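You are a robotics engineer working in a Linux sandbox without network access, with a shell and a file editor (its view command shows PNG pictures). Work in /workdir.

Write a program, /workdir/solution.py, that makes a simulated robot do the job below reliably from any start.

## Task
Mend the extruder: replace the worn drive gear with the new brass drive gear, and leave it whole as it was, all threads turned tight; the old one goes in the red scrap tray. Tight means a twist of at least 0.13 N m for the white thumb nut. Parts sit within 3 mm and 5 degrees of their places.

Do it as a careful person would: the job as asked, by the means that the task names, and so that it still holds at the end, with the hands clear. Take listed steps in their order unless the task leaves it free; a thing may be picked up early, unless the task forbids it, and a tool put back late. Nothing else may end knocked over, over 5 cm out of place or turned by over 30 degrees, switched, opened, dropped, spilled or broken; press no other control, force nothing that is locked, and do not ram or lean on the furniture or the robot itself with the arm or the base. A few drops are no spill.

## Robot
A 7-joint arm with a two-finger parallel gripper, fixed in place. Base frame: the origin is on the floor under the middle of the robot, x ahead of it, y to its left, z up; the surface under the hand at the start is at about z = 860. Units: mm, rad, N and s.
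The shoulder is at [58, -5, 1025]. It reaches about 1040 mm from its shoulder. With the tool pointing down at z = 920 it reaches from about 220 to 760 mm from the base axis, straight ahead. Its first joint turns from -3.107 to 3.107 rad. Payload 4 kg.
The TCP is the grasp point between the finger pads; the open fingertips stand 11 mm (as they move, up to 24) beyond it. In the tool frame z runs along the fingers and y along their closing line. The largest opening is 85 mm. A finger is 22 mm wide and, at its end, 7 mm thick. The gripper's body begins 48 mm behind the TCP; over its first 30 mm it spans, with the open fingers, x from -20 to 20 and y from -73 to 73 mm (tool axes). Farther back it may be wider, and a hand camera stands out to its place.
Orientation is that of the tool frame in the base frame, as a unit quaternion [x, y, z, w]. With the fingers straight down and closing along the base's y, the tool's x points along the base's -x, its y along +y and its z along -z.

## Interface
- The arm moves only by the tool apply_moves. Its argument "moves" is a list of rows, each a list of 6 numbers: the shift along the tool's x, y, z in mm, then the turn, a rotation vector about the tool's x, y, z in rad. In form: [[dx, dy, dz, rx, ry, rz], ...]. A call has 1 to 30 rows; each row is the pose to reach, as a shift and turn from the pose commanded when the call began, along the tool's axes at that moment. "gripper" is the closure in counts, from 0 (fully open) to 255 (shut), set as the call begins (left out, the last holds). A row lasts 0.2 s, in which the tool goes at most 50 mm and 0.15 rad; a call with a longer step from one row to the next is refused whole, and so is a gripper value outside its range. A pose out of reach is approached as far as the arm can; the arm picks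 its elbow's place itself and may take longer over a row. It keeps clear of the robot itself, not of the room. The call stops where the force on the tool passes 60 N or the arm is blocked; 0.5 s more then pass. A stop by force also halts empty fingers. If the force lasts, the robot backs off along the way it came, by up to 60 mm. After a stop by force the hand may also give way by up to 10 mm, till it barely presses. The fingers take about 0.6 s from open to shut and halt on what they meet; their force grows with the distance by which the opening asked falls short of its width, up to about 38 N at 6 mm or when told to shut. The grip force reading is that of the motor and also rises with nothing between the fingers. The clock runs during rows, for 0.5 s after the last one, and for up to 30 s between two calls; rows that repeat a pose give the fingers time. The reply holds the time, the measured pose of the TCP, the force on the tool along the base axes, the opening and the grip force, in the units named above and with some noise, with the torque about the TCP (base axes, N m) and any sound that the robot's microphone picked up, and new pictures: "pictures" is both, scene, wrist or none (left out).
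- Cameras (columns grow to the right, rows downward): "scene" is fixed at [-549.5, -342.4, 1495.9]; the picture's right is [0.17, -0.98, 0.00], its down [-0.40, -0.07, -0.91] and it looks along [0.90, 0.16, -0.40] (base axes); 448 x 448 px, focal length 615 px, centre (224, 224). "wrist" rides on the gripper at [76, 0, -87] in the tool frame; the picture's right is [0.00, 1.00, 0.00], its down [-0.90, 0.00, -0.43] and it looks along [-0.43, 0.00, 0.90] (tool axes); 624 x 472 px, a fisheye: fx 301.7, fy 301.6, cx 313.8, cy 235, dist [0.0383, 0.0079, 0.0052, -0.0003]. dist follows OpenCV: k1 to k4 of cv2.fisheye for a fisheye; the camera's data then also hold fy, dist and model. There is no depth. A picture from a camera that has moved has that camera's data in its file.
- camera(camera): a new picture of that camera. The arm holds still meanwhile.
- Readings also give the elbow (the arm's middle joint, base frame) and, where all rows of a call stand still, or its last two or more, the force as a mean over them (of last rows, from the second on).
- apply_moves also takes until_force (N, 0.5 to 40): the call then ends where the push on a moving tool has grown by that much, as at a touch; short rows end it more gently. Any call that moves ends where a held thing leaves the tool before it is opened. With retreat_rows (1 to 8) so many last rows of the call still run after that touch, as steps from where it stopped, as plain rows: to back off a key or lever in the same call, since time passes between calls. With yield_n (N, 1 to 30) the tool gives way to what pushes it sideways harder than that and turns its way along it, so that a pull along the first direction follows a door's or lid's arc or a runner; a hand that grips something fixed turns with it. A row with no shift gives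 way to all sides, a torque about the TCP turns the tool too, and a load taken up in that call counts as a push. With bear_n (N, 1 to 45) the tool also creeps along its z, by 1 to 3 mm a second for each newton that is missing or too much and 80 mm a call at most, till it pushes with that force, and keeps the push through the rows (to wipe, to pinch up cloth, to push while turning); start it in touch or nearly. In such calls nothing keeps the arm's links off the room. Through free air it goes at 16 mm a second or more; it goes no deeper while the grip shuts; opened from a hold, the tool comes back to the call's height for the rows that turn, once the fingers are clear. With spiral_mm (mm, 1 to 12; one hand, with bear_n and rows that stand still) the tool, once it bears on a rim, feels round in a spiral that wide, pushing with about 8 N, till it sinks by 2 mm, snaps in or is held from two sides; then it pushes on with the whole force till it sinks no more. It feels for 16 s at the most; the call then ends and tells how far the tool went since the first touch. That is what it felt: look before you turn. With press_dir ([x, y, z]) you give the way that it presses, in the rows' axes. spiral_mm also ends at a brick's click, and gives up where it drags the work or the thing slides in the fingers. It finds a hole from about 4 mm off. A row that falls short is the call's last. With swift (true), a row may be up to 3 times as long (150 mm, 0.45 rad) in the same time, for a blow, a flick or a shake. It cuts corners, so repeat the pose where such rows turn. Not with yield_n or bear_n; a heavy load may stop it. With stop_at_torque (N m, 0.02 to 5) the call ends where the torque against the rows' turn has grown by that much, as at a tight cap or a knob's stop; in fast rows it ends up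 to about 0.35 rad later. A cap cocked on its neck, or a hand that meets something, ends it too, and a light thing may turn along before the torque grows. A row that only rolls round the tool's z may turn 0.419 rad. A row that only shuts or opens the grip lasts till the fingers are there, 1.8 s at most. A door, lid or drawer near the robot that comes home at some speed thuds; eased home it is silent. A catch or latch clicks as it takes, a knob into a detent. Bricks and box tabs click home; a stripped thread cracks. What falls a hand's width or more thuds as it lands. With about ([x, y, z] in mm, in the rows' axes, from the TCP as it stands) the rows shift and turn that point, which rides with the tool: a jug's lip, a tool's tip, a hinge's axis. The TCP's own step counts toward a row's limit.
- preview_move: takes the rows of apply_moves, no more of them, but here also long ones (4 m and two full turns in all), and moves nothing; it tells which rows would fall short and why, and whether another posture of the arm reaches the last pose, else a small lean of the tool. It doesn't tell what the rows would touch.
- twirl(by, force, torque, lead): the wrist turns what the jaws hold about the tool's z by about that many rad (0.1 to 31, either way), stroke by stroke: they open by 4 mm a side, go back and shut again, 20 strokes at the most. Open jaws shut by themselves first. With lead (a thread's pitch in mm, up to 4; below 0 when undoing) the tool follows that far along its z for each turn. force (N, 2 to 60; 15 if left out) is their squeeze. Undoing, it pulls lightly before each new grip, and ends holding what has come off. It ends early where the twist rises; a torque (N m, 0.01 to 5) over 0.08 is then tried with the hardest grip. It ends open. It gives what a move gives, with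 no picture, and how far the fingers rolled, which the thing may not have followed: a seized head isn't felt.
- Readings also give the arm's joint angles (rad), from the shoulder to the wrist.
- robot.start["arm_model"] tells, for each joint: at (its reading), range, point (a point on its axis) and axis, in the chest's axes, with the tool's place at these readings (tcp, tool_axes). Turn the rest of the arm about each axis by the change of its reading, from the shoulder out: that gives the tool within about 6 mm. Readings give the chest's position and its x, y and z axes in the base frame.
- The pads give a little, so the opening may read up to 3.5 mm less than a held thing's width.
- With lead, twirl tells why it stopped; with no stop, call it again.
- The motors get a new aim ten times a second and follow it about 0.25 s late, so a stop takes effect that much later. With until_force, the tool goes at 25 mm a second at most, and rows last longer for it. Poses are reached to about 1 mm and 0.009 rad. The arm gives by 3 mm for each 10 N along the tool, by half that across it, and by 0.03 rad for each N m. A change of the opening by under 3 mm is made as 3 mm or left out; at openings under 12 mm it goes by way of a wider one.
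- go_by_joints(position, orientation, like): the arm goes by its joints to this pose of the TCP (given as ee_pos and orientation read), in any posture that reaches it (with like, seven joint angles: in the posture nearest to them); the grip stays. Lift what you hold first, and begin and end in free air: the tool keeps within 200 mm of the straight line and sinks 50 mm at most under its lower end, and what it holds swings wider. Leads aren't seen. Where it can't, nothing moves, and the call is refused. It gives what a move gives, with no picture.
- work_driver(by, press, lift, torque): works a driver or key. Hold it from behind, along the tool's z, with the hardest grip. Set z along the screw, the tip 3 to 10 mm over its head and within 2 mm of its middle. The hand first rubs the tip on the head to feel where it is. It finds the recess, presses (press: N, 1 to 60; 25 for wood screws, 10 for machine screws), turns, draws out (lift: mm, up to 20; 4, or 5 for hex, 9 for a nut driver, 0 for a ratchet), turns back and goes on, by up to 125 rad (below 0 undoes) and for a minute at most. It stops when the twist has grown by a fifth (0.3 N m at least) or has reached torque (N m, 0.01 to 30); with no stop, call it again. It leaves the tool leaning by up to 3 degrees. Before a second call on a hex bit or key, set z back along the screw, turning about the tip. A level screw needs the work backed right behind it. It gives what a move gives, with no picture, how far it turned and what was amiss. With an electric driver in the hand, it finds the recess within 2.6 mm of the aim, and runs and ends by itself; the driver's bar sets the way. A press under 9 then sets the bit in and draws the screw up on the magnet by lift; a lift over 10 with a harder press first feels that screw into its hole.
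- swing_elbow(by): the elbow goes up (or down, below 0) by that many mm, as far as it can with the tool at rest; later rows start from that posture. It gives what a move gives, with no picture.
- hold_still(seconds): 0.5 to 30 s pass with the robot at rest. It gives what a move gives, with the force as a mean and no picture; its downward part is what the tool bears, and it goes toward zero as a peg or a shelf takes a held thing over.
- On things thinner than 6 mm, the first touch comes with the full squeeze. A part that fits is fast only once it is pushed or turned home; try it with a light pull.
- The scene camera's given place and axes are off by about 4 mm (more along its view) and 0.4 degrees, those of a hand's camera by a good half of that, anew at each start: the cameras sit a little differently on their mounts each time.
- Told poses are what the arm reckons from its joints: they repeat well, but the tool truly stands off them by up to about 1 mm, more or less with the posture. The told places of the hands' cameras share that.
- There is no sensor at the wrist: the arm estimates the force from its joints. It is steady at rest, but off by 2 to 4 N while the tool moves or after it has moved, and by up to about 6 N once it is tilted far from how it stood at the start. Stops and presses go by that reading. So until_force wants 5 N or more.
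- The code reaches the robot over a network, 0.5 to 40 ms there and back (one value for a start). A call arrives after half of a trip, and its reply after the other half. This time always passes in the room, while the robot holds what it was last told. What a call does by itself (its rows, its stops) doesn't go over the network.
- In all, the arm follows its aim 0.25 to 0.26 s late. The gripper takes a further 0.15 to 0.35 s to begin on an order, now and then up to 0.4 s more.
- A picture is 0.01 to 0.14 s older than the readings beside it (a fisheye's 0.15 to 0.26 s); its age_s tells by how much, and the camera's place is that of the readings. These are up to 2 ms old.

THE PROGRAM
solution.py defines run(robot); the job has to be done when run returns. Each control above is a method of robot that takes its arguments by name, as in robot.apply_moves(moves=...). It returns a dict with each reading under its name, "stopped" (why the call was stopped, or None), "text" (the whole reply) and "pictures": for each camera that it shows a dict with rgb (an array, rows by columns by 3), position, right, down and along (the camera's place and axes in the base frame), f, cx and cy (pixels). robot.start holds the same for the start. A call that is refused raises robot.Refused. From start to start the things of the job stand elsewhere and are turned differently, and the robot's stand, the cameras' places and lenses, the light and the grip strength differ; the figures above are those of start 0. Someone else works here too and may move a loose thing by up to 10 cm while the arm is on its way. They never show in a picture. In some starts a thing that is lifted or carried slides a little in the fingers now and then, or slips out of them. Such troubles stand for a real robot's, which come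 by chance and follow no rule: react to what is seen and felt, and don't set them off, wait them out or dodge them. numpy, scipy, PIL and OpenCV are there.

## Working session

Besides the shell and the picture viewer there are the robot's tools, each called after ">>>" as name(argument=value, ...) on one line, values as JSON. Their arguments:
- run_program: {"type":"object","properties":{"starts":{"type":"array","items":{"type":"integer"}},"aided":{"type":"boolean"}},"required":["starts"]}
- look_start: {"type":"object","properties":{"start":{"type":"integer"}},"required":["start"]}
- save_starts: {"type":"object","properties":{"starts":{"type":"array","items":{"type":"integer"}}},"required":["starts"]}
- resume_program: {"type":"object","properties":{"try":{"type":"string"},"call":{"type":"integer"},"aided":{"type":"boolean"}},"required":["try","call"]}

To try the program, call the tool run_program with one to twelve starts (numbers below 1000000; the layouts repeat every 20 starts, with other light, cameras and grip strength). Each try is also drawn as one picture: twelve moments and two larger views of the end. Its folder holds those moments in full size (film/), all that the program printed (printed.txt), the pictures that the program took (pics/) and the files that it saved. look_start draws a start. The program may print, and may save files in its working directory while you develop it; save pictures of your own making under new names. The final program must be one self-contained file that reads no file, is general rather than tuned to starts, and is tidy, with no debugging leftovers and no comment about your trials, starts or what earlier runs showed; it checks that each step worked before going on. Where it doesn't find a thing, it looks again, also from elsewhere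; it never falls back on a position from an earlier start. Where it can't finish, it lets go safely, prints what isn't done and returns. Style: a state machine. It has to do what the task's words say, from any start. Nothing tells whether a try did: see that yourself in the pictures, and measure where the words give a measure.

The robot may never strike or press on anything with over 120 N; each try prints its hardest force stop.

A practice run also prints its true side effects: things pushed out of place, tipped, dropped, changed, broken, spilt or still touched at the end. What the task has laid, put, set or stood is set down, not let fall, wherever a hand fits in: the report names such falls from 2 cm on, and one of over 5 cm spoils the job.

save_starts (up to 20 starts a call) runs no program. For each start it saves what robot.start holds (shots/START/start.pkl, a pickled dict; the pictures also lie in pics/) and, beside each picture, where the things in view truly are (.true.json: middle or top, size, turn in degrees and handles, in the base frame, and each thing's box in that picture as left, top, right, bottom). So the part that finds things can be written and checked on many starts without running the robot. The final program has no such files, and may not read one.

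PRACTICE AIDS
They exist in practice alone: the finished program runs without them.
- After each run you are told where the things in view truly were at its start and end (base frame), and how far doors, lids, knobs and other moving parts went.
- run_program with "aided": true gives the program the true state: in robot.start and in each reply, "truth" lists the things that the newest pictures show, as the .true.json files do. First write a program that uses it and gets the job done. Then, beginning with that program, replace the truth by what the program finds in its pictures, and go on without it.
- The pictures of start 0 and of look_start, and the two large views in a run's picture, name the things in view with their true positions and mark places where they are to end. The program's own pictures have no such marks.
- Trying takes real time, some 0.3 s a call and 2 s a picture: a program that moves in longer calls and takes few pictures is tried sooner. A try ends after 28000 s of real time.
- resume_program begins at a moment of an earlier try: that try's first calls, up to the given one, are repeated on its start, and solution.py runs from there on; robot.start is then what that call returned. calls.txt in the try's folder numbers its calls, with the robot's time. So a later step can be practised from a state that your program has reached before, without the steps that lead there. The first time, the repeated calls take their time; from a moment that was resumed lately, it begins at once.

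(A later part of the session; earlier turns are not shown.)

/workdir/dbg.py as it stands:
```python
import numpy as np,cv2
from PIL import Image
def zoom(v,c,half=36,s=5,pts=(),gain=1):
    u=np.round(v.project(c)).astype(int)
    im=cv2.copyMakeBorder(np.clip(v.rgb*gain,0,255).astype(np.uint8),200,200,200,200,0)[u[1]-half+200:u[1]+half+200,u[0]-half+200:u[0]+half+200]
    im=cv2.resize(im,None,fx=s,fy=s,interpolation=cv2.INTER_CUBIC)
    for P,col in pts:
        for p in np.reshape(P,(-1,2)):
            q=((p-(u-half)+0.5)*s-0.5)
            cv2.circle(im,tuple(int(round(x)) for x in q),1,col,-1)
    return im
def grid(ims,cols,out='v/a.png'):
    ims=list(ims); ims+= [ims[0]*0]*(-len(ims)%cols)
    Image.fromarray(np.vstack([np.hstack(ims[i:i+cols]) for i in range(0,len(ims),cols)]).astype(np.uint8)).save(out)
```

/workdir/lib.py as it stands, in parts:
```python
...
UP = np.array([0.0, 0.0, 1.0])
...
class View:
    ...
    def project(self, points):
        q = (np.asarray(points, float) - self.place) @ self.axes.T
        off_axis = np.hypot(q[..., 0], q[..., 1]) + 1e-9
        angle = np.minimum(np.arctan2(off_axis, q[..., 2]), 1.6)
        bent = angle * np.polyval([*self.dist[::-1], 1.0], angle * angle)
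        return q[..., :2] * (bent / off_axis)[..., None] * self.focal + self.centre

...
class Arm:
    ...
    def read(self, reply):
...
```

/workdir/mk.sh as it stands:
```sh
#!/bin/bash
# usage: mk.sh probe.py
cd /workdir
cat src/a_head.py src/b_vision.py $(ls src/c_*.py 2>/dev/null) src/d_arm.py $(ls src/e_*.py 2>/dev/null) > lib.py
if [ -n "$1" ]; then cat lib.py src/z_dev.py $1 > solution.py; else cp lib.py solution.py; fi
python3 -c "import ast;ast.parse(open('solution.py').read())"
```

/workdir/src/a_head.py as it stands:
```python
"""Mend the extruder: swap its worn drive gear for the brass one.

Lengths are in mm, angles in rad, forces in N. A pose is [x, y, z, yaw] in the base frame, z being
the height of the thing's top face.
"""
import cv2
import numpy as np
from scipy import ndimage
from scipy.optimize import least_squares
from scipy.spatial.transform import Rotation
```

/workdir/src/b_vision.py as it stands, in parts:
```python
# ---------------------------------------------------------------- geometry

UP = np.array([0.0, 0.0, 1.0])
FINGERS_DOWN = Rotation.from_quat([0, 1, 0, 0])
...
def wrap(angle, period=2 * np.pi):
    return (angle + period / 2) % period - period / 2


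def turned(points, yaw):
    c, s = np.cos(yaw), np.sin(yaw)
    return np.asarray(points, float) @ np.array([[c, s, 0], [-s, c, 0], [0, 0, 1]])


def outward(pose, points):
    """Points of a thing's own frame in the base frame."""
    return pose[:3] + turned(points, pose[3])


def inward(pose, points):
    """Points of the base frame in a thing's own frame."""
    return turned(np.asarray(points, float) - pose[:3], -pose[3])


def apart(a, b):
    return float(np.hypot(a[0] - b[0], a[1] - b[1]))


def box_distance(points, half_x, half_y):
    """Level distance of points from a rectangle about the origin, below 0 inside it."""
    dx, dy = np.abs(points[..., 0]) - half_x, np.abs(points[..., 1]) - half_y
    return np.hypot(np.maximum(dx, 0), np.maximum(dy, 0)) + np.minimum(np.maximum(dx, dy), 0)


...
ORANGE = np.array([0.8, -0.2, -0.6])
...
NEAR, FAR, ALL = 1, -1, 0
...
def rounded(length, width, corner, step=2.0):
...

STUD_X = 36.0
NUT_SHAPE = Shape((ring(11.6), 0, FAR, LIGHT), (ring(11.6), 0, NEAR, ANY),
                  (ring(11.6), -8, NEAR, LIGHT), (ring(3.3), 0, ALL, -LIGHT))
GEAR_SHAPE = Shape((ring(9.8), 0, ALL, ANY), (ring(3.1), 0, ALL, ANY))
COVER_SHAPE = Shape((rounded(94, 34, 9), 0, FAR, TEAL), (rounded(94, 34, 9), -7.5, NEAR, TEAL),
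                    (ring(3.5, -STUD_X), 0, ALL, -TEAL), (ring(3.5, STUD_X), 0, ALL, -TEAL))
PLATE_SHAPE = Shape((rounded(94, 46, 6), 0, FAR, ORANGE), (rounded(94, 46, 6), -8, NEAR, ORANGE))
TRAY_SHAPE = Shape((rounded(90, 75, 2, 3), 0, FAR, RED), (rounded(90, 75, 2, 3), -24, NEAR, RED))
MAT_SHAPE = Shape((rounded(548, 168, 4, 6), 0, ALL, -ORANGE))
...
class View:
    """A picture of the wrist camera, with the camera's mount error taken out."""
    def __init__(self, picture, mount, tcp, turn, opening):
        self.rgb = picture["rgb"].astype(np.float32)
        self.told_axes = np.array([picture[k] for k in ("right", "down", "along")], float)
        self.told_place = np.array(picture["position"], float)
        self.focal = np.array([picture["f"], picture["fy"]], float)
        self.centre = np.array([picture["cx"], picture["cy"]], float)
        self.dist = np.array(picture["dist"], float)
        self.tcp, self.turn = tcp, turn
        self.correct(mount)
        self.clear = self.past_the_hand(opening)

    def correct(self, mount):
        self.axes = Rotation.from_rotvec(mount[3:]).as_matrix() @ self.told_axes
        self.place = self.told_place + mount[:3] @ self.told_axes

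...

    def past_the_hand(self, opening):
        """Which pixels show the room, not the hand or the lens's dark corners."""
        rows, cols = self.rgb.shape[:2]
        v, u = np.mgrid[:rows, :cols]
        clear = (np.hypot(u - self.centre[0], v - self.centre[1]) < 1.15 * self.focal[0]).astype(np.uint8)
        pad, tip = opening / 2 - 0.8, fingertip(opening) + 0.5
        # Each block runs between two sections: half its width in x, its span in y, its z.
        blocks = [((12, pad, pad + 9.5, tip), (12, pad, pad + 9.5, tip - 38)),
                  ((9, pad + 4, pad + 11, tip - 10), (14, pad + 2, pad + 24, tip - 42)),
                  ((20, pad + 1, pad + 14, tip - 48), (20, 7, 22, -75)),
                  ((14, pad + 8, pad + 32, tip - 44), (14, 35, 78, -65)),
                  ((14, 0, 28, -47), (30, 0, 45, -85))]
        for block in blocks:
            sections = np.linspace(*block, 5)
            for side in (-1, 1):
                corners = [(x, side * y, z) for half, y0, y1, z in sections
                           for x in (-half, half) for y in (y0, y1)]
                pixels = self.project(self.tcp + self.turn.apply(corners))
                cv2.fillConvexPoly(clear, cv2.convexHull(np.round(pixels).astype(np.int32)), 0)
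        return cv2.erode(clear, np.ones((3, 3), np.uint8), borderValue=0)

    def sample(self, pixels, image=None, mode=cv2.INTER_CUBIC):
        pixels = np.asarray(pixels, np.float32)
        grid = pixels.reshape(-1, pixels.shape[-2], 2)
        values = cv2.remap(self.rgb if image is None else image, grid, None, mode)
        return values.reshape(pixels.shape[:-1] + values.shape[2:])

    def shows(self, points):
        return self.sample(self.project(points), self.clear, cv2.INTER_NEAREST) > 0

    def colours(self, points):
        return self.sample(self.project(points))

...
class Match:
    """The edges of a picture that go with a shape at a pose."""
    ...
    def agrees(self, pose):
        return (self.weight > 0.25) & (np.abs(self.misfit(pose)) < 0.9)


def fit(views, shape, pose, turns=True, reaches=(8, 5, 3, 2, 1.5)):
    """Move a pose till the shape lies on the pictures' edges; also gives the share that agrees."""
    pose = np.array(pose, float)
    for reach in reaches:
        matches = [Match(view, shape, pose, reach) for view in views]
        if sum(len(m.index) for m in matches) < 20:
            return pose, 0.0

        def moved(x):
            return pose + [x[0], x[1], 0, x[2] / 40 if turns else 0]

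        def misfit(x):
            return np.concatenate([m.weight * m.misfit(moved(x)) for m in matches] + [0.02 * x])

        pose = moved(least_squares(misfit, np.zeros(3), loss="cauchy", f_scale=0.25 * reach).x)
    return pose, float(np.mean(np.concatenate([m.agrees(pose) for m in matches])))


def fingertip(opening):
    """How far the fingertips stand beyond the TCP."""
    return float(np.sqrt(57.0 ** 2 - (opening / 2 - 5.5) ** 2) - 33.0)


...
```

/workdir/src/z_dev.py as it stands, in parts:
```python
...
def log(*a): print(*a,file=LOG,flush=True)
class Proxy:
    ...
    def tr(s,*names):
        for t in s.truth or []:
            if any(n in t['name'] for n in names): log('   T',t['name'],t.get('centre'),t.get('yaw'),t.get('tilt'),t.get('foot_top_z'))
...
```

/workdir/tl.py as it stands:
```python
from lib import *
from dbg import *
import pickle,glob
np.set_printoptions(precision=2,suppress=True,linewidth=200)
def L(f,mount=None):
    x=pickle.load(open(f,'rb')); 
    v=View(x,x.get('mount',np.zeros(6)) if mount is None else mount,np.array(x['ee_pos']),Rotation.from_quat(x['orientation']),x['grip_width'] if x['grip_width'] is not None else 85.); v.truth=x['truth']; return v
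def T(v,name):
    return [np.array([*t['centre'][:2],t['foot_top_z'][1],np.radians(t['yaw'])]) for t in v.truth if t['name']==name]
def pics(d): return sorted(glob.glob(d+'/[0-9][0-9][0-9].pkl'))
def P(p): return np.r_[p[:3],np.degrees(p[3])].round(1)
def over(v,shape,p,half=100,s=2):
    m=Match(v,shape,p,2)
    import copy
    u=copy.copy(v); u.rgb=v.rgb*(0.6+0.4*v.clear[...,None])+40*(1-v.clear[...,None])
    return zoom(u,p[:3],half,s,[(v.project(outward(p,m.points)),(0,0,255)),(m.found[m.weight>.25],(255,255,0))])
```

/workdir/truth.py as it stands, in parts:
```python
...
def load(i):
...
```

View /workdir/v/a.png

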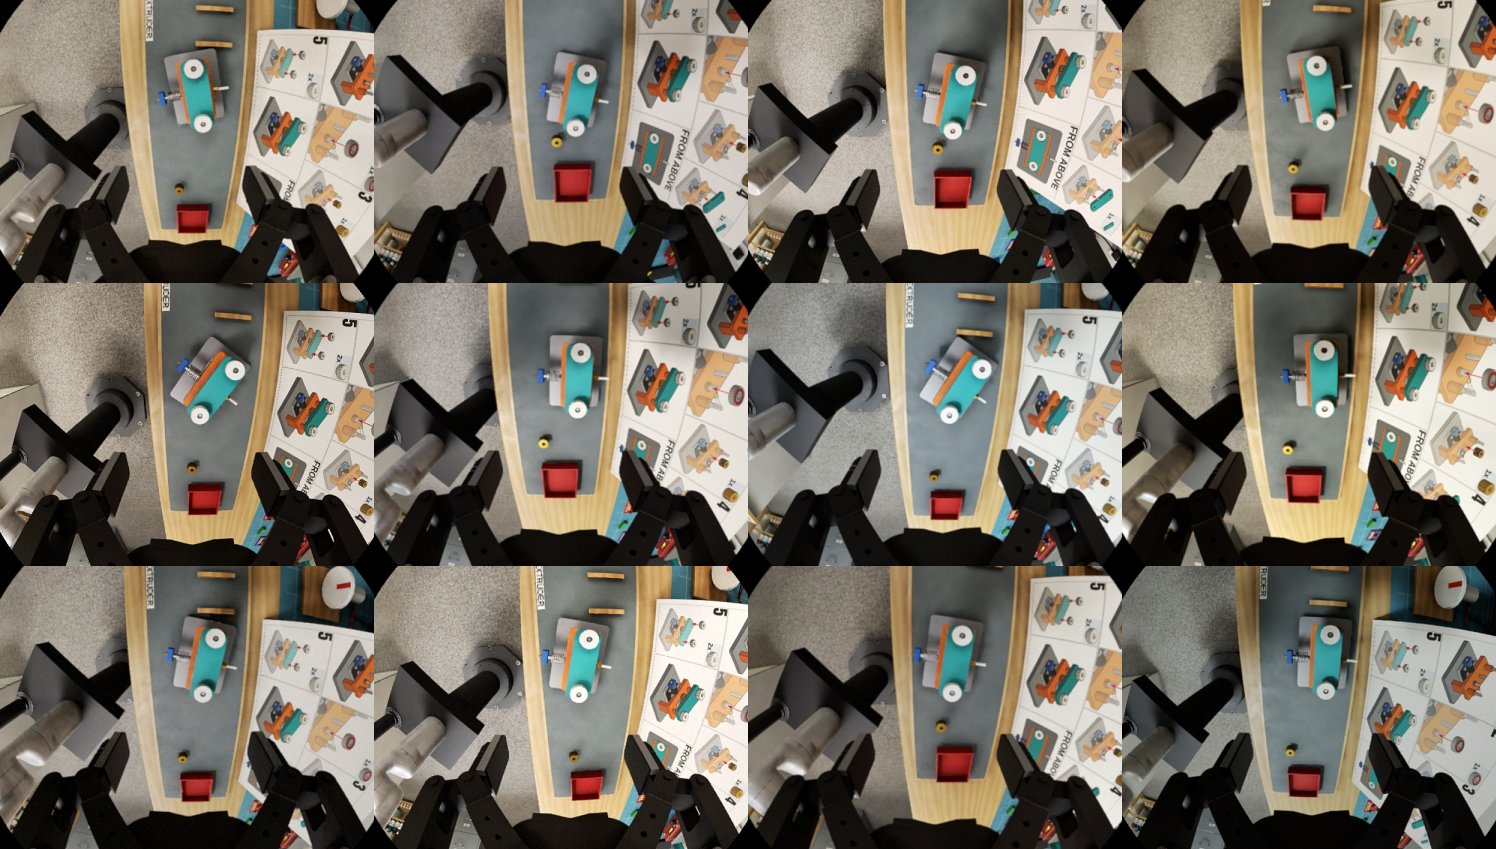

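```bash
cd /workdir && python3 - <<'E'
s=open('src/b_vision.py').read()
a=s.index('def fit(views'); b=s.index('def fingertip')
s=s[:a]+'''# The ways in which a fit may move a pose.
SLIDING = np.array([[1, 0, 0, 0], [0, 1, 0, 0.0]])
TURNING = np.array([[1, 0, 0, 0], [0, 1, 0, 0], [0, 0, 0, 0.025]])
SINKING = np.array([[0, 0, 1, 0.0]])


def fit(views, shape, pose, ways=TURNING, reaches=(8, 5, 3, 2, 1.5)):
    """Move a pose till the shape lies on the pictures' edges; also gives the share that agrees."""
    pose = np.array(pose, float)
    for reach in reaches:
        matches = [Match(view, shape, pose, reach) for view in views]
        if sum(len(m.index) for m in matches) < 0.15 * len(shape.points):
            return pose, 0.0

        def misfit(x):
            return np.concatenate([m.weight * m.misfit(pose + x @ ways) for m in matches] + [0.02 * x])

        pose = pose + least_squares(misfit, np.zeros(len(ways)), loss="cauchy", f_scale=0.25 * reach).x @ ways
    return pose, float(np.mean(np.concatenate([m.agrees(pose) for m in matches])))


def calibrate(views, body):
    """The camera's mount error and the extruder's pose, from views all round the closed extruder."""
    shapes = (NUT_SHAPE, NUT_SHAPE, COVER_SHAPE)

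    def poses(x):
        now = body + [x[6], x[7], 0, x[8]]
        nuts = [np.r_[outward(now, [side * STUD_X, 0, NUT_TOP - PLATE_TOP]), 0] for side in (-1, 1)]
        return nuts + [now + [x[9], x[10], COVER_TOP - PLATE_TOP, x[11]]]

    def misfit(x):
        for view in views:
            view.correct(x[:6])
        now = poses(x)
        return np.concatenate([m.weight * m.misfit(now[k]) for k, m in matches]
                              + [x[:6] / scale[:6], x[9:] / scale[9:]])

    scale = np.array([2.5, 2.5, 2.5, 0.005, 0.005, 0.005, 1, 1, 0.02, 1, 1, 0.02])
    x = np.zeros(12)
    for view in views:
        view.correct(x[:6])
    for reach in (10, 7, 5, 3, 2, 2):
        matches = [(k, Match(view, shapes[k], pose, reach)) for view in views for k, pose in enumerate(poses(x))]
        x = least_squares(misfit, x, loss="cauchy", f_scale=0.25 * reach, x_scale=scale).x
        misfit(x)
    share = np.mean(np.concatenate([m.agrees(poses(x)[k]) for k, m in matches]))
    return x[:6], body + [x[6], x[7], 0, x[8]], float(share)


'''+s[b:]
s=s.replace('''STUD_X = 36.0
''','')
open('src/b_vision.py','w').write(s)
s=open('src/a_head.py').read()
s=s.replace('''# ---------------------------------------------------------------- geometry
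''','''# Heights of the bench and of the kit's faces over it.
BENCH = 860.0
MAT_TOP = BENCH + 9
TRAY_FLOOR, TRAY_RIM = MAT_TOP + 4, MAT_TOP + 24
BASE_TOP, PLATE_TOP = MAT_TOP + 12, MAT_TOP + 54
GEAR_TOP, COVER_TOP, STUD_TOP, NUT_TOP = PLATE_TOP + 16, PLATE_TOP + 26, PLATE_TOP + 37, PLATE_TOP + 39
# Places along the extruder's plate, from its middle.
STUD_X, SHAFT_X, IDLER_X = 36.0, 10.0, 12.5

# ---------------------------------------------------------------- geometry
''')
open('src/a_head.py','w').write(s)
E
cat > src/c_find.py <<'E'


# ---------------------------------------------------------------- finding things

def ramp(value, low, high):
    return np.clip((value - low) / (high - low), 0, 1)


def coolness(r, g, b):
    return 1 - ramp((r - b) / r, 0.04, 0.2)


def tealness(r, g, b):
    return ramp((np.minimum(g, 1.2 * b) - r) / g, 0.2, 0.45)


def orangeness(r, g, b):
    return ramp((r - g) / r, 0.2, 0.35) * ramp((g - b) / g, 0.2, 0.4)


def redness(r, g, b):
    return ramp((r - g) / r, 0.35, 0.55) * (1 - ramp((g - b) / r, 0.12, 0.22))


def brassiness(r, g, b):
    return ramp((g - b) / g, 0.15, 0.42) * (1 - ramp((r - g) / r, 0.33, 0.45))


def whiteness(r, g, b):
    return np.log(np.minimum(np.minimum(r, g), b))


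def darkness(r, g, b):
    return -np.log(np.maximum(np.maximum(r, g), b))


def tint_at(view, tint, points):
    return tint(*np.moveaxis(np.maximum(view.colours(points), 0) + 4, -1, 0))


class Kind:
    """How a thing looks: its edges, its size, and a tint that is stronger on it than round it."""

    def __init__(self, shape, length, width, corner, height, tint, contrast):
        self.shape, self.tint, self.contrast = shape, tint, contrast
        self.length, self.width, self.corner, self.height = length, width, corner, height
        self.round = length == width
        self.ways = SLIDING if self.round else TURNING
        self.cell = float(np.clip(width / 20, 1.5, 4))
        self.band = 4 * self.cell
        count = int((np.hypot(length, width) / 2 + self.band) / self.cell)
        self.patch = grid_about((0, 0, 0), count * self.cell, self.cell)

    def distance(self, points):
        return box_distance(points, self.length / 2 - self.corner, self.width / 2 - self.corner) - self.corner

    def zones(self, yaw=0.0):
        """The patch's points on the thing's top face, and those in a band round it."""
        distance = self.distance(turned(self.patch, -yaw))
        bore = self.round & (distance < 4 - self.corner)
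        return (distance < -0.5) & ~bore, (distance > 1) & (distance < self.band)

    def stands_out(self, views, pose):
        points = outward(pose, self.patch)
        means = []
        for zone in self.zones():
            values = np.concatenate([tint_at(v, self.tint, points)[zone & v.shows(points)] for v in views])
            if len(values) < 0.3 * zone.sum():
                return False
            means.append(values.mean())
        return means[0] - means[1] > self.contrast

    def confirm(self, views, pose):
        """The exact pose of such a thing near a guess, or None."""
        pose, share = fit(views, self.shape, pose, self.ways)
        return pose if share > 0.5 and self.stands_out(views, pose) else None

    def guesses(self, views, centre, reach, allowed=None, count=5):
        """Poses at the height of centre where the tint has the thing's outline, best first."""
        points = grid_about(centre, reach, self.cell)
        shown = np.array([view.shows(points) for view in views], np.float32)
        seen = shown.max(0)
        tint = sum(s * tint_at(v, self.tint, points) for s, v in zip(shown, views)) / np.maximum(shown.sum(0), 1)
        best, best_yaw = np.full(seen.shape, -9.0), np.zeros(seen.shape)
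        for yaw in [0.0] if self.round else np.arange(0, np.pi, 5 * self.cell / self.length):
            means = []
            for zone in self.zones(yaw):
                kernel = zone.astype(np.float32) / zone.sum()
                share = cv2.filter2D(seen, -1, kernel, borderType=cv2.BORDER_CONSTANT)
                total = cv2.filter2D(tint.astype(np.float32), -1, kernel, borderType=cv2.BORDER_CONSTANT)
                means.append(np.where(share > 0.55, total / np.maximum(share, 0.1), np.nan))
            score = np.nan_to_num(means[0] - means[1], nan=-9.0)
            best_yaw[score > best] = yaw
            best = np.maximum(best, score)
        if allowed is not None:
            best[~allowed(points)] = -9.0
        peaks = (best == ndimage.maximum_filter(best, int(0.6 * self.width / self.cell))) & (best > self.contrast)
        order = np.argsort(-best[peaks])[:count]
        return [np.r_[point, yaw] for point, yaw in zip(points[peaks][order], best_yaw[peaks][order])]

    def find(self, views, centre, reach, allowed=None):
        for guess in self.guesses(views, centre, reach, allowed):
            pose = self.confirm(views, guess)
            if pose is not None:
                return pose
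        return None


def grid_about(centre, reach, cell):
    steps = np.arange(-round(reach / cell), round(reach / cell) + 1) * cell
    x, y = np.meshgrid(centre[0] + steps, centre[1] + steps)
    return np.stack([x, y, np.full_like(x, centre[2])], -1)


MAT = Kind(MAT_SHAPE, 548, 168, 4, 9, coolness, 0.45)
TRAY = Kind(TRAY_SHAPE, 90, 75, 2, 24, redness, 0.4)
PLATE = Kind(PLATE_SHAPE, 94, 46, 6, 8, orangeness, 0.3)
COVER = Kind(COVER_SHAPE, 94, 34, 9, 8, tealness, 0.3)
NUT = Kind(NUT_SHAPE, 23, 23, 11.5, 13, whiteness, 0.15)
BRASS_GEAR = Kind(GEAR_SHAPE, 20, 20, 10, 16, brassiness, 0.15)
WORN_GEAR = Kind(GEAR_SHAPE, 20, 20, 10, 16, darkness, 0.1)
E
./mk.sh; cat > t6.py <<'E'
from tl import *
import time
def e(p,t,per=np.pi):
    return 'None' if p is None else '%.1f/%.1f'%(apart(p,t),np.degrees(wrap(p[3]-t[3],per)))
for d in sorted(glob.glob('runs/012_*')):
    f=pics(d); v=L(f[1]); v0=L(f[0])
    B=(T(v,'extruder kit board')+T(v0,'extruder kit board'))[0]; C=T(v,'extruder cover')[0]; G=T(v,'brass drive gear')[0]; R=T(v,'scrap tray')[0]
    t=time.time(); g=MAT.guesses([v0],[480,-170,869],350); t=time.time()-t
    b,q=fit([v0],MAT_SHAPE,g[0]); b2,q2=fit([v0,v],MAT_SHAPE,g[0])
    on=lambda p:MAT.distance(inward(b,p))<10
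    o=[d[-2:],len(g),e(g[0],B),e(b,B),'%.2f'%q,e(b2,B),'%.2f'%q2,'%.1fs |'%t]
    for k,tr in((COVER,C),(TRAY,R),(BRASS_GEAR,G)):
        for V in([v0],[v]):
            gs=k.guesses(V,[*b[:2],tr[2]],290,on)
            if not gs: o+=['-']; continue
            p,q=fit(V,k.shape,gs[0],k.ways); o+=['%d:%s q%.2f%s'%(len(gs),e(p,tr) if not k.round else '%.1f'%apart(p,tr),q,'' if k.stands_out(V,p) else '!')]
        o+=['|']
    p,q=fit([v],PLATE_SHAPE,C+[0,0,-26,0]); o+=['plate',e(p,C),'%.2f'%q]
    print(*o)
E
python3 t6.py
```

```text
Traceback (most recent call last):
  File "/workdir/t6.py", line 1, in <module>
    from tl import *
  File "/workdir/tl.py", line 1, in <module>
    from lib import *
  File "/workdir/lib.py", line 106, in <module>
    (ring(3.5, -STUD_X), 0, ALL, -TEAL), (ring(3.5, STUD_X), 0, ALL, -TEAL))
                ^^^^^^
NameError: name 'STUD_X' is not defined
```

```bash
cd /workdir && sed -n 1,20p src/a_head.py; grep -n "STUD_X" src/*.py | head
```

```text
"""Mend the extruder: swap its worn drive gear for the brass one.

Lengths are in mm, angles in rad, forces in N. A pose is [x, y, z, yaw] in the base frame, z being
the height of the thing's top face.
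"""
import cv2
import numpy as np
from scipy import ndimage
from scipy.optimize import least_squares
from scipy.spatial.transform import Rotation

src/b_vision.py:95:                    (ring(3.5, -STUD_X), 0, ALL, -TEAL), (ring(3.5, STUD_X), 0, ALL, -TEAL))
src/b_vision.py:228:        nuts = [np.r_[outward(now, [side * STUD_X, 0, NUT_TOP - PLATE_TOP]), 0] for side in (-1, 1)]
```

```bash
cd /workdir && cat >> src/a_head.py <<'E'
# Heights of the bench and of the kit's faces over it.
BENCH = 860.0
MAT_TOP = BENCH + 9
TRAY_FLOOR, TRAY_RIM = MAT_TOP + 4, MAT_TOP + 24
BASE_TOP, PLATE_TOP = MAT_TOP + 12, MAT_TOP + 54
GEAR_TOP, COVER_TOP, STUD_TOP, NUT_TOP = PLATE_TOP + 16, PLATE_TOP + 26, PLATE_TOP + 37, PLATE_TOP + 39
# Places along the extruder's plate, from its middle.
STUD_X, SHAFT_X, IDLER_X = 36.0, 10.0, 12.5

E
./mk.sh; python3 t6.py
```

```text
20 3 103.3/-1.1 104.6/0.1 0.45 105.1/-0.7 0.36 0.8s | 1:5.3/0.1 q0.48 1:4.3/1.1 q0.36 | 1:22.3/-0.6 q0.61 1:39.5/-2.2 q0.50 | 5:5.9 q1.00 5:4.9 q0.99 | plate 4.2/1.1 0.52
21 3 104.1/1.0 89.1/0.3 0.48 104.7/0.4 0.46 0.8s | 1:2.7/0.1 q0.48 1:3.2/1.3 q0.30 | 1:27.4/0.3 q0.62 1:26.6/-0.5 q0.52 | 5:9.1 q0.73 5:1.1 q0.98 | plate 2.9/0.2 0.42
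22 1 95.6/-1.1 86.6/-0.6 0.92 83.0/-0.5 0.86 0.9s | 1:5.0/-0.1 q0.46 1:4.4/-0.0 q0.54 | 1:13.1/-0.2 q0.57 1:17.4/-0.9 q0.66 | 5:2.6 q0.61 5:3.5 q0.99 | plate 4.3/0.1 0.43
23 2 4.5/0.9 1.5/0.5 0.58 2.3/0.3 0.60 0.8s | 1:2.8/-0.4 q0.53 1:1.8/-0.2 q0.47 | 1:28.3/-0.4 q0.60 1:31.8/0.5 q0.58 | 5:12.8 q0.71 5:5.2 q0.94 | plate 2.0/-0.4 0.70
25 2 100.5/-0.1 103.7/0.3 0.74 103.6/0.1 0.59 0.8s | 2:3.9/-0.1 q0.56 2:3.5/-0.2 q0.47 | 1:25.2/0.4 q0.42 1:26.5/0.1 q0.61 | 5:3.2 q0.98 5:2.1 q0.99 | plate 3.2/-0.2 0.42
26 3 104.0/1.0 101.6/0.4 0.88 101.7/0.4 0.80 0.8s | 1:1.1/0.8 q0.52 1:1.5/0.7 q0.53 | 1:21.9/0.2 q0.63 1:27.0/0.3 q0.53 | 5:7.1 q0.46 5:0.3 q0.95 | plate 1.2/0.8 0.64
27 3 1.4/-0.1 1.9/-0.2 0.94 2.0/-0.2 0.84 0.8s | 1:1.9/0.3 q0.44 2:3.0/-0.2 q0.44 | 1:2.2/0.3 q0.95 1:2.2/0.1 q0.99 | 5:12.1 q0.70 5:2.4 q0.97 | plate 3.0/-0.1 0.48
28 3 3.2/-0.1 2.6/-0.0 0.98 2.7/-0.1 0.79 0.8s | 1:2.2/-0.4 q0.52 1:2.9/-0.7 q0.48 | 1:3.5/0.1 q0.77 1:23.7/1.4 q0.47 | 5:2.6 q1.00 5:3.2 q1.00 | plate 3.0/-0.3 0.45
29 3 4.0/1.0 1.1/0.7 0.93 1.1/0.7 0.89 0.8s | 1:1.7/0.2 q0.59 1:2.1/0.5 q0.54 | 1:1.2/0.7 q0.95 1:30.8/-0.0 q0.59 | 5:1.3 q1.00 5:1.7 q1.00 | plate 2.8/0.6 0.42
31 4 105.5/1.1 103.4/0.5 0.58 103.1/0.7 0.62 0.8s | 1:2.6/0.5 q0.58 1:3.6/0.5 q0.50 | 1:21.9/0.7 q0.64 1:30.3/0.2 q0.63 | 5:1.7 q0.98 5:2.4 q0.95 | plate 2.8/0.6 0.45
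32 2 103.9/-0.1 105.0/-0.3 0.87 103.9/-0.2 0.83 0.8s | 1:1.9/0.0 q0.54 1:2.4/-0.0 q0.51 | 1:22.9/-0.4 q0.44 1:23.2/-0.2 q0.44 | 5:2.5 q1.00 5:1.8 q0.93 | plate 2.2/0.3 0.40
33 4 101.9/-1.2 94.2/-0.2 0.70 94.2/-0.3 0.62 0.8s | 3:1.3/0.2 q0.47 2:0.9/0.4 q0.51 | 1:25.6/-0.2 q0.53 1:38.3/0.8 q0.54 | 5:8.6 q0.66 5:3.6 q1.00 | plate 1.1/0.4 0.57
```

```bash
cd /workdir && cat > t7.py <<'E'
from tl import *
ims=[]
for s in (20,25,33):
    f=pics('runs/012_start%d'%s); v=L(f[1]); R=T(v,'scrap tray')[0]
    g=TRAY.guesses([v],R[:3],100)[0]; p,q=fit([v],TRAY_SHAPE,g); print(P(R),P(g),P(p),q)
    ims+=[over(v,TRAY_SHAPE,R,60,3),over(v,TRAY_SHAPE,g,60,3)]
for s in (1,4,10):
    V=[L('runs/006_start%d/k%d.pkl'%(s,k),np.zeros(6)) for k in range(5)]
    C=T(V[1],'extruder cover')[0]+[2,-3,-26,0.02]
    m,b,q=calibrate(V,C); print(s,m[:3],np.degrees(m[3:]),P(b),q)
    for v in V:
        p,q=fit([v],PLATE_SHAPE,b); print('   ',inward(b,p[:3])[:2],np.degrees(p[3]-b[3]).round(2),round(q,2),PLATE.stands_out([v],p))
    ims+=[over(V[k],PLATE_SHAPE,b,120,1.5) for k in (1,3)]
grid(ims,4)
E
python3 t7.py
```

```text
[ 388. -360.  893. -135.] [ 399.2 -341.2  893.    47.7] [ 385.5 -355.1  893.    44.9] 0.7547169811320755
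[ 452. -341.  893. -136.] [ 470.8 -326.   893.    47.7] [ 471.4 -323.   893.    44. ] 0.6037735849056604
[ 416. -382.  893. -137.] [ 434.8 -367.   893.    47.7] [ 418.7 -379.2  893.    42.8] 0.9528301886792453
1 [-0.19  0.2  -0.92] [ 0.24  0.07 -0.02] [ 465.4 -272.9  923.  -144.9] 0.7252336448598131
    [ 0.16 -0.04] -0.01 0.82 False
    [ 0.21 -0.18] -0.1 0.74 False
    [-0.04  0.8 ] 0.18 0.42 False
    [-0.05 -0.18] -0.05 0.41 False
    [-0.35 -0.34] 0.35 0.77 False
4 [-0.4  -3.1   0.08] [ 0.2  -0.02 -0.1 ] [ 644.4 -258.1  923.  -143.6] 0.7515179822512844
    [ 0.01 -0.01] -0.01 0.82 False
    [0.39 0.05] 0.01 0.82 False
    [0.05 0.62] 0.04 0.41 False
    [-0.11 -0.45] 0.11 0.45 False
    [-0.43 -0.17] 0.19 0.73 False
10 [ 3.13 -0.39 -0.08] [-0.16  0.01  0.06] [ 381.2 -223.4  923.  -125.5] 0.7253521126760564
    [ 0.1  -0.05] -0.03 0.85 False
    [ 0.11 -0.21] -0.12 0.83 False
    [-0.07  0.38] -0.04 0.43 False
    [-0.01 -0.23] 0.13 0.43 False
    [-0.14 -0.  ] 0.04 0.8 False
```

View /workdir/v/a.png

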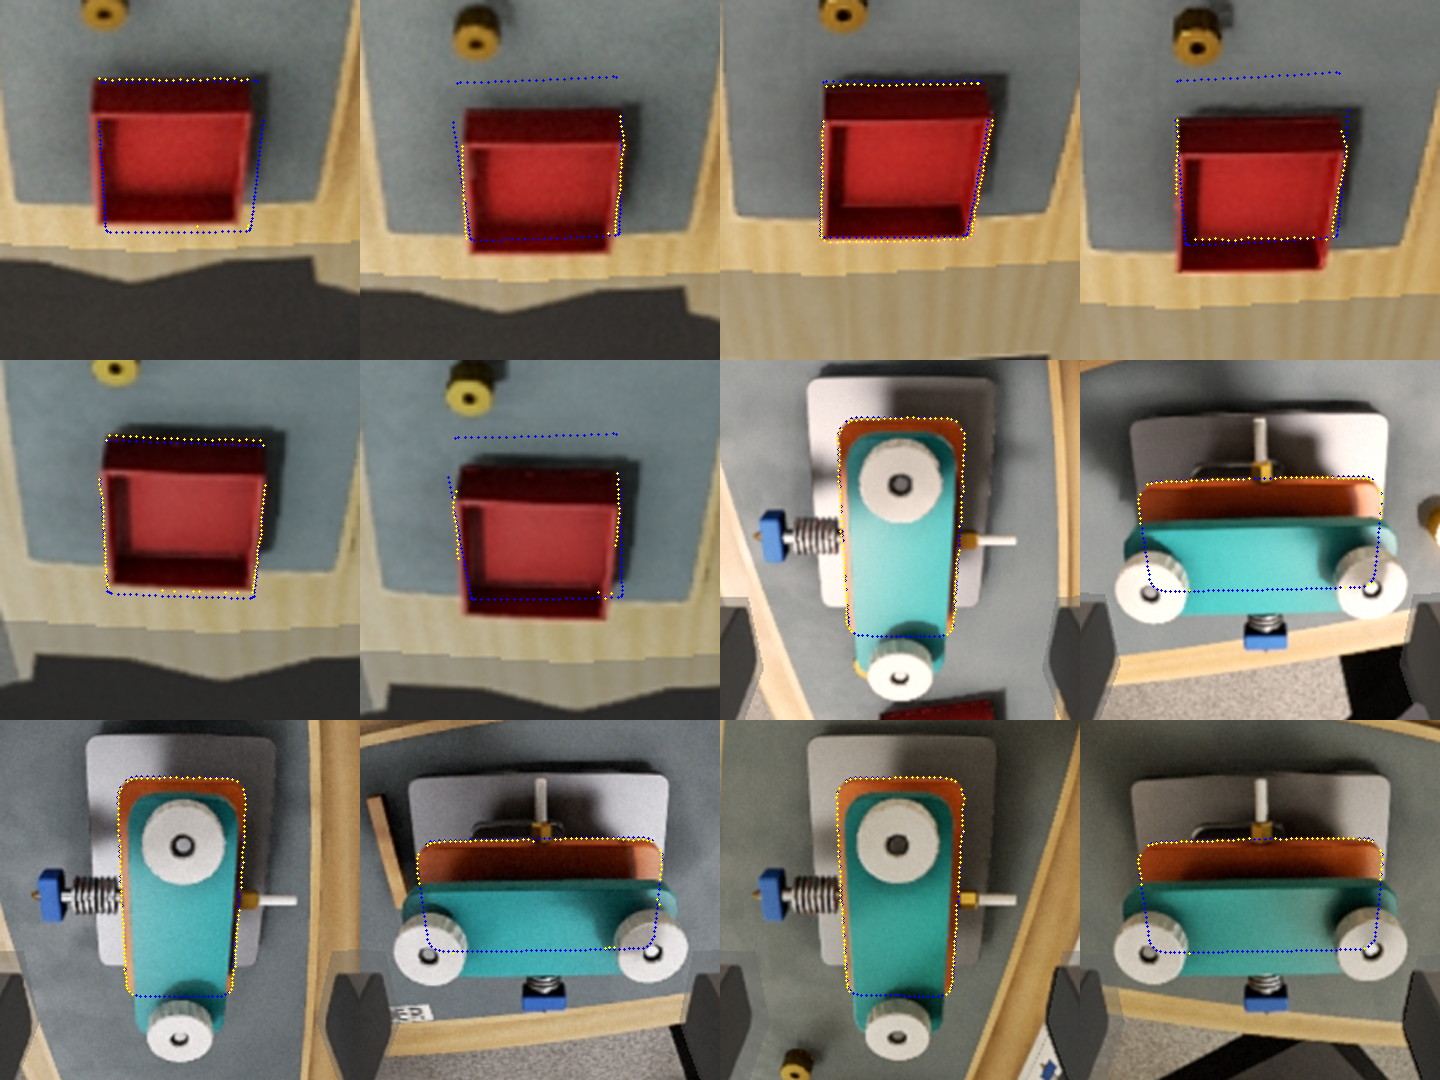

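```bash
cd /workdir && python3 - <<'E'
s=open('src/c_find.py').read()
s=s.replace('''def coolness(r, g, b):
    return 1 - ramp((r - b) / r, 0.04, 0.2)
''','''def woodlessness(r, g, b):
    return 1 - ramp((r - b) / r, 0.04, 0.2) * (1 - ramp((r - g) / r, 0.28, 0.42))
''').replace("4, 9, coolness, 0.45","4, 0, woodlessness, 0.45")
s=s.replace('''        points = grid_about(centre, reach, self.cell)
        shown''','''        tops = grid_about(centre, reach, self.cell)
        points = tops - self.height / 2 * UP
        shown''').replace("~allowed(points)","~allowed(tops)").replace("zip(points[peaks][order]","zip(tops[peaks][order]")
open('src/c_find.py','w').write(s)
E
./mk.sh; python3 t6.py; cat > t8.py <<'E'
from tl import *
D=[]
for s in (1,4,10):
    V=[L('runs/006_start%d/k%d.pkl'%(s,k),np.zeros(6)) for k in range(5)]
    m,b,q=calibrate(V,T(V[1],'extruder cover')[0]+[0,0,-26,0.0]); D+=[(Match(v,PLATE_SHAPE,b,2),b) for v in V]
def res(x):
    o=[]
    for m,b in D:
        N=m.shape.normals[m.index]; l=m.shape.loop[m.index]
        d=N*np.array([x[0],x[1],0])+N*(x[2]*np.abs(2*N[:,0]*N[:,1]))[:,None]+np.outer((l==1)*x[3],UP)+[x[4],x[5],0]
        o.append(m.weight*np.sum((m.view.project(outward(b,m.points+d))-m.found)*m.across,1))
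    return np.concatenate(o)
r=least_squares(res,np.zeros(6),loss='cauchy',f_scale=.4); print('dl/2 dw/2 corner zlow x y',r.x,np.median(abs(res(0*r.x))),np.median(abs(r.fun)))
E
python3 t8.py
```

```text
20 2 5.8/-1.1 7.8/-0.2 0.45 7.7/-0.7 0.38 0.8s | 1:5.3/0.1 q0.47 1:4.3/1.1 q0.35 | 1:7.3/-0.5 q0.92 1:5.5/-0.2 q0.75 | 5:5.9 q1.00 5:4.8 q0.99 | plate 4.2/1.1 0.52
21 3 6.1/1.0 4.9/0.2 0.50 6.1/0.3 0.44 0.8s | 1:2.7/0.1 q0.46 1:3.3/1.3 q0.31 | 1:4.7/0.3 q0.84 1:2.6/0.2 q0.74 | 5:3.1 q1.00 5:1.1 q0.98 | plate 2.9/0.2 0.42
22 1 9.4/-1.1 6.0/-0.6 0.99 5.4/-0.6 0.96 0.8s | 1:5.0/-0.1 q0.47 1:4.4/-0.1 q0.54 | 1:6.1/-0.5 q0.89 1:5.4/-0.7 q1.00 | 5:2.6 q0.61 5:4.8 q0.62 | plate 4.3/0.1 0.43
23 2 2.0/0.9 1.5/0.5 0.59 2.3/0.3 0.60 0.8s | 1:2.9/-0.4 q0.53 1:1.7/-0.2 q0.47 | 1:4.7/0.1 q0.93 1:5.0/0.4 q0.91 | 5:5.8 q1.00 5:5.2 q0.95 | plate 2.0/-0.4 0.70
25 1 4.5/-0.1 3.1/0.3 0.84 3.3/0.1 0.71 0.8s | 2:3.9/-0.1 q0.56 2:3.5/-0.3 q0.47 | 1:2.7/0.2 q0.99 2:2.6/0.5 q0.95 | 5:3.2 q0.98 5:2.1 q0.99 | plate 3.2/-0.2 0.42
26 4 5.0/1.0 0.5/0.4 0.97 0.6/0.5 0.93 0.8s | 1:1.2/0.8 q0.52 1:1.5/0.7 q0.53 | 1:1.4/0.4 q0.98 1:1.3/0.3 q0.97 | 5:0.3 q1.00 5:0.3 q0.95 | plate 1.2/0.8 0.64
27 3 1.4/-0.1 1.9/-0.2 0.94 2.0/-0.2 0.84 0.8s | 1:1.9/0.4 q0.45 2:3.0/-0.1 q0.42 | 1:2.2/0.3 q0.96 1:2.2/0.1 q0.99 | 5:12.2 q0.72 5:2.4 q0.95 | plate 3.0/-0.1 0.48
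28 2 5.1/-0.1 2.6/-0.0 0.98 2.7/-0.1 0.80 0.8s | 1:2.3/-0.4 q0.52 1:2.8/-0.7 q0.48 | 1:3.5/0.2 q0.77 1:22.4/-0.2 q0.44 | 5:2.6 q1.00 5:3.2 q1.00 | plate 3.0/-0.3 0.45
29 1 4.0/1.0 1.1/0.7 0.93 1.1/0.7 0.88 0.8s | 1:1.7/0.2 q0.59 1:2.1/0.5 q0.54 | 1:1.1/0.7 q0.96 1:1.6/0.5 q0.98 | 5:1.3 q1.00 5:1.7 q1.00 | plate 2.8/0.6 0.42
31 3 7.8/1.1 3.0/0.5 0.68 2.8/0.7 0.67 0.8s | 1:2.6/0.5 q0.59 1:3.6/0.5 q0.49 | 1:0.4/0.8 q0.98 1:1.2/0.7 q0.97 | 5:1.7 q0.98 5:2.3 q0.95 | plate 2.8/0.6 0.45
32 1 3.6/-0.1 2.1/-0.3 0.96 1.6/-0.3 0.90 0.8s | 1:1.9/0.1 q0.53 1:2.4/-0.0 q0.51 | 1:0.6/0.4 q0.92 1:1.9/-0.3 q0.74 | 5:2.4 q1.00 5:1.8 q0.93 | plate 2.2/0.3 0.40
33 3 2.8/-1.2 4.2/-0.1 0.77 4.5/-0.2 0.70 0.8s | 3:1.3/0.2 q0.47 2:0.9/0.4 q0.51 | 1:3.0/-0.0 q0.88 1:3.9/-0.2 q0.95 | 5:8.6 q0.67 5:3.6 q1.00 | plate 1.1/0.4 0.57
dl/2 dw/2 corner zlow x y [ 0.    0.   -0.15  1.39 -0.01 -0.04] 0.15874400042686812 0.13755550367843514
```

```bash
cd /workdir && python3 - <<'E'
s=open('src/b_vision.py').read()
s=s.replace("(rounded(94, 46, 6), -8, NEAR, ORANGE)","(rounded(94, 46, 6), -6.7, NEAR, ORANGE)")
s=s.replace('''        self.clear = self.past_the_hand(opening)
''','''        self.mask_hand(opening)
''')
a=s.index('    def past_the_hand'); b=s.index('    def sample(')
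s=s[:a]+'''    def mask_hand(self, opening):
        """Mark the pixels that show the room, not the hand or the lens's dark corners."""
        v, u = np.indices(self.rgb.shape[:2])
        self.clear = (np.hypot(u - self.centre[0], v - self.centre[1]) < 1.15 * self.focal[0]).astype(np.uint8)
        self.clear[:2], self.clear[-2:], self.clear[:, :2], self.clear[:, -2:] = 0, 0, 0, 0
        pad, tip = opening / 2 - 0.8, fingertip(opening) + 0.5
        # Each block runs between two sections: half its width in x, its span in y, its z.
        blocks = [((12, pad, pad + 9.5, tip), (12, pad, pad + 9.5, tip - 38)),
                  ((9, pad + 4, pad + 11, tip - 10), (14, pad + 2, pad + 24, tip - 42)),
                  ((20, pad + 1, pad + 14, tip - 48), (20, 7, 22, -75)),
                  ((14, pad + 8, pad + 32, tip - 44), (14, 35, 78, -65)),
                  ((14, 0, 28, -47), (30, 0, 45, -85))]
        for block in blocks:
            for side in (-1, 1):
                corners = [(x, side * y, z) for half, y0, y1, z in np.linspace(*block, 5)
                           for x in (-half, half) for y in (y0, y1)]
                self.mask(self.tcp + self.turn.apply(corners))

    def mask(self, points):
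        """Leave out the pixels that a solid round these points hides."""
        hull = cv2.convexHull(np.round(self.project(points)).astype(np.int32))
        cv2.fillConvexPoly(self.clear, hull, 0)
        cv2.polylines(self.clear, [hull], True, 0, 2)

'''+s[b:]
open('src/b_vision.py','w').write(s)

s=open('src/c_find.py').read()
a=s.index('    def confirm('); b=s.index('    def guesses(')
s=s[:a]+'''    def solid(self, pose):
        """Points round the thing's top and bottom, with a little to spare."""
        outline = rounded(self.length + 2, self.width + 2, self.corner + 1, 6)[0]
        return outward(pose, np.vstack([outline, outline - self.height * UP]))

    def best(self, views, guesses):
        """The exact pose of the likest such thing at one of the guesses, or None."""
        fits = sorted((fit(views, self.shape, guess, self.ways) for guess in guesses), key=lambda f: -f[1])
        return next((pose for pose, share in fits if share > 0.55 and self.stands_out(views, pose)), None)

'''+s[b:]
a=s.index('    def find('); b=s.index('def grid_about')
s=s[:a]+'''    def find(self, views, near, reach, allowed=None):
        """The pose of such a thing within reach of a pose, at its height and turned most like it."""
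        pose = self.best(views, [near] + self.guesses(views, near, reach + self.length, allowed))
        if pose is not None:
            pose[3] = near[3] + wrap(pose[3] - near[3], np.pi)
        return pose


'''+s[b:]
open('src/c_find.py','w').write(s)
E
cat > src/d_arm.py <<'E'


# ---------------------------------------------------------------- the arm

class Trouble(Exception):
    """A step didn't work."""


class Dropped(Trouble):
    """The held part has left the fingers."""


def fingers_down(yaw):
    return Rotation.from_euler("z", yaw) * FINGERS_DOWN


def counts(opening):
    return int(round(np.interp(opening, [0, 18.1, 27.9, 45.1, 65.1, 85.3], [255, 200, 170, 120, 60, 0])))


def at_height(point, z):
    return np.array([point[0], point[1], z], float)


def reach_at(z):
    """How far from its base the arm reaches with the fingers down."""
    return 755 - 0.5 * (z - 935)


def within_reach(place):
    radius = np.hypot(place[0], place[1])
    return at_height(place[:2] * np.clip(radius, 260, reach_at(place[2])) / radius, place[2])


def wrist_angle(yaw, place):
    """How far a yaw of the hand at a place is from the middle of the wrist's range."""
    return wrap(yaw - np.arctan2(place[..., 1], place[..., 0]) + np.pi)


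class Arm:
    """Works with the fingers down. The hand's camera is on the side opposite to its yaw."""

    def __init__(self, robot):
        self.robot = robot
        self.mount = np.zeros(6)
        self.held_width = None
        self.read(robot.start)

    def read(self, reply):
        self.place = np.array(reply["ee_pos"], float)
        self.turn = Rotation.from_quat(reply["orientation"])
        self.yaw = float((self.turn * FINGERS_DOWN.inv()).as_euler("ZYX")[0])
        self.pose = np.r_[self.place, self.yaw]
        self.opening = float(reply["grip_width"])
        self.twist = float(reply["ft_torque"][2])
        if self.held_width and self.opening < self.held_width - 6:
            self.held_width = None
            raise Dropped("it slipped out of the fingers")
        return reply

    def send(self, rows, **options):
        """Run rows; true if something stopped them."""
        rows = [[float(value) for value in row] for row in rows]
        return bool(self.read(self.robot.apply_moves(moves=rows, **options))["stopped"])

    def row(self, place, yaw):
        back = self.turn.inv()
        return np.r_[back.apply(place - self.place), (back * fingers_down(yaw)).as_rotvec()]

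    def roll_to(self, yaw, place):
        """The roll that leads to a yaw at a place without passing the wrist's limit."""
        short = wrap(yaw - self.yaw)
        wanted = wrist_angle(yaw, place) - wrist_angle(self.yaw, self.place)
        return short + 2 * np.pi * round((wanted - short) / (2 * np.pi))

    def go(self, place, yaw=None, **options):
        """A straight move through free air."""
        place, start, first = np.array(place[:3], float), self.place, self.yaw
        roll = 0.0 if yaw is None else self.roll_to(yaw, place)
        count = int(np.ceil(max(np.linalg.norm(place - start) / 35, abs(roll) / 0.13, 1)))
        for done in range(0, count, 30):
            shares = np.arange(done + 1, min(done + 30, count) + 1) / count
            if self.send([self.row(start + s * (place - start), first + s * roll) for s in shares], **options):
                raise Trouble("the arm was stopped on its way")
        if np.linalg.norm(self.place - place) > 5:
            raise Trouble("the arm fell short of its aim")

    def settle(self, place, yaw):
        """Go to a pose and take out most of what the joints' friction leaves."""
        self.go(place, yaw)
        for _ in range(3):
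            if apart(self.place, place) < 0.45 and abs(wrap(self.yaw - yaw)) < 0.01:
                break
            self.send([0.6 * self.row(place[:3], yaw)])

    def shift(self, heights, **options):
        """Straight up or down through these heights over the present one."""
        return self.send([np.r_[self.turn.inv().apply(height * UP), 0, 0, 0] for height in heights], **options)

    def rise_to(self, z):
        if z > self.place[2] + 1:
            height = z - self.place[2]
            self.shift(np.linspace(0, height, int(height / 25) + 2)[1:])
        if self.place[2] < z - 5:
            raise Trouble("the arm can't rise here")

    def feel_to(self, z, force=6.0):
        """Creep up or down to a height, or till something resists; true if something did."""
        for _ in range(3):
            before = self.place[2]
            count = int(np.clip(np.ceil(abs(z - before) / 1.8), 1, 30))
            if not self.shift(np.linspace(0, z - before, count + 1)[1:], until_force=force):
                return False
            if abs(self.place[2] - before) < 1.5 or abs(self.place[2] - z) < 6:
                break
        return True

    def roll(self, angles, **options):
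        """Turn clockwise, as seen from above, through these angles."""
        return self.send([[0, 0, 0, 0, 0, angle] for angle in angles], **options)

    def open(self, opening):
        self.held_width = None
        self.send([np.zeros(6)], gripper=counts(opening))

    def grip(self, width):
        self.send([np.zeros(6)], gripper=255)
        if abs(self.opening - width) > 2.5:
            raise Trouble("the fingers didn't close on it")
        self.held_width = width

    def twirl(self, **options):
        self.held_width = None
        return self.read(self.robot.twirl(**options))["text"]

    def swing_to(self, place, yaw):
        """Go by the joints, into a posture with the elbow up and the wrist free to turn."""
        azimuth = np.arctan2(place[1], place[0])
        like = [-azimuth, 0.2, 0.0, 1.3, 0.0, 1.6, wrist_angle(yaw, place)]
        self.read(self.robot.go_by_joints(position=place.tolist(), like=[float(q) for q in like],
                                          orientation=fingers_down(yaw).as_quat().tolist()))

    def look(self):
        self.read(self.robot.hold_still(seconds=0.5))
        picture = self.robot.camera(camera="wrist")["pictures"]["wrist"]
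        return View(picture, self.mount, self.place, self.turn, self.opening)
E
grep -h "go_by_joints" runs/012_start2[0-3]/log.txt | cut -c1-300; python3 - <<'E'
import pickle
st=pickle.load(open('/workdir/shots/0/start.pkl','rb')); print(st['arm_model']); print(st.keys())
E
grep -m3 "cover \[" runs/010_start4/log.txt | cut -c1-200
```

```text
#2 go_by_joints {position:[480,-170,1200],orientation:[np.float64(0.9238795325112867),np.float64(0.38268343236508984),np.float64(0.0),np.float64(0.0)],like:[-0.4,0.2,0,1.3,0,1.6,1.2]} | t 11.5 p [480.1, -170.4, 1199.9] ypr [-135.2    0.    -0.1] F [-0.6, 0.6, -0.8] Tz 0.1 w 85.1 0.1 q37 0.103 1.199 
#2 go_by_joints {position:[480,-170,1200],orientation:[np.float64(0.9238795325112867),np.float64(0.38268343236508984),np.float64(0.0),np.float64(0.0)],like:[-0.4,0.2,0,1.3,0,1.6,1.2]} | t 11.4 p [480.1, -169.8, 1199.6] ypr [-135.2    0.    -0.1] F [0.2, -0.6, -0.9] Tz -0.05 w 85.3 0.1 q37 0.093 1.19
#2 go_by_joints {position:[480,-170,1200],orientation:[np.float64(0.9238795325112867),np.float64(0.38268343236508984),np.float64(0.0),np.float64(0.0)],like:[-0.4,0.2,0,1.3,0,1.6,1.2]} | t 10.5 p [479.9, -169.7, 1199.8] ypr [-135.2   -0.1   -0. ] F [-0.6, -0.3, -1.5] Tz -0.03 w 85.2 0.0 q37 0.124 1.2
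#2 go_by_joints {position:[480,-170,1200],orientation:[np.float64(0.9238795325112867),np.float64(0.38268343236508984),np.float64(0.0),np.float64(0.0)],like:[-0.4,0.2,0,1.3,0,1.6,1.2]} | t 10.3 p [479.7, -169.9, 1200.2] ypr [-134.9   -0.3    0. ] F [1.1, -0.5, 1.0] Tz 0.06 w 85.1 0.1 q37 0.117 1.204 
{'at': [-0.38327, 0.23335, 0.37786, 1.29242, -0.08552, 1.63066, -2.39546], 'range': [[-3.05433, 3.05433], [-2.19911, 2.19911], [-3.05433, 3.05433], [0.03491, 2.53073], [-3.05433, 3.05433], [-2.04204, 2.04204], [-3.05433, 3.05433]], 'point': [[60.0, 0.0, -128.4], [58.0, -5.0, 0.0], [100.7, -29.1, 204.7], [150.2, -42.6, 408.8], [307.2, -179.3, 421.0], [384.9, -251.0, 427.4], [385.2, -251.0, 259.9]], 'axis': [[0.0, 0.0, 1.0], [0.3739, 0.9275, 0.0], [-0.2144, 0.0864, -0.9729], [0.6805, 0.7278, -0.0853], [-0.7327, 0.6779, -0.0608], [0.6791, 0.734, -0.0001], [-0.0006, 0.0008, 1.0]], 'slides': [False, False, False, False, False, False, False], 'tcp': [385.2, -251.1, 117.9], 'tool_axes': [[-1.0, 0.0005, -0.0006], [0.0005, 1.0, -0.0008], [0.0006, -0.0008, -1.0]]}
dict_keys(['stopped', 'text', 't', 'ee_pos', 'orientation', 'force', 'ft_torque', 'grip_width', 'grip_force', 'joint angles', 'elbow', 'chest position', 'chest axes', 'pictures', 'arm_model'])
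cover [ 644.41 -258.13  949.   -143.01] 0.63 nut [-22.0] yaw 72.43 T [0.0, 0.45, -0.11] [-0.291, 0.951, 0.298, 0.585, -0.241, 1.621, -1.422]
cover [ 644.4  -257.98  949.   -142.96] 0.64 nut [-22.0] yaw 72.5 T [0.13, 0.5, -0.18] [-0.291, 0.951, 0.298, 0.583, -0.243, 1.623, -1.422]
cover [ 644.32 -257.85  949.   -143.03] 0.66 nut [-23.0] yaw 71.04 T [-0.07, 0.55, -0.05] [-0.291, 0.955, 0.302, 0.576, -0.246, 1.63, -1.447]
```

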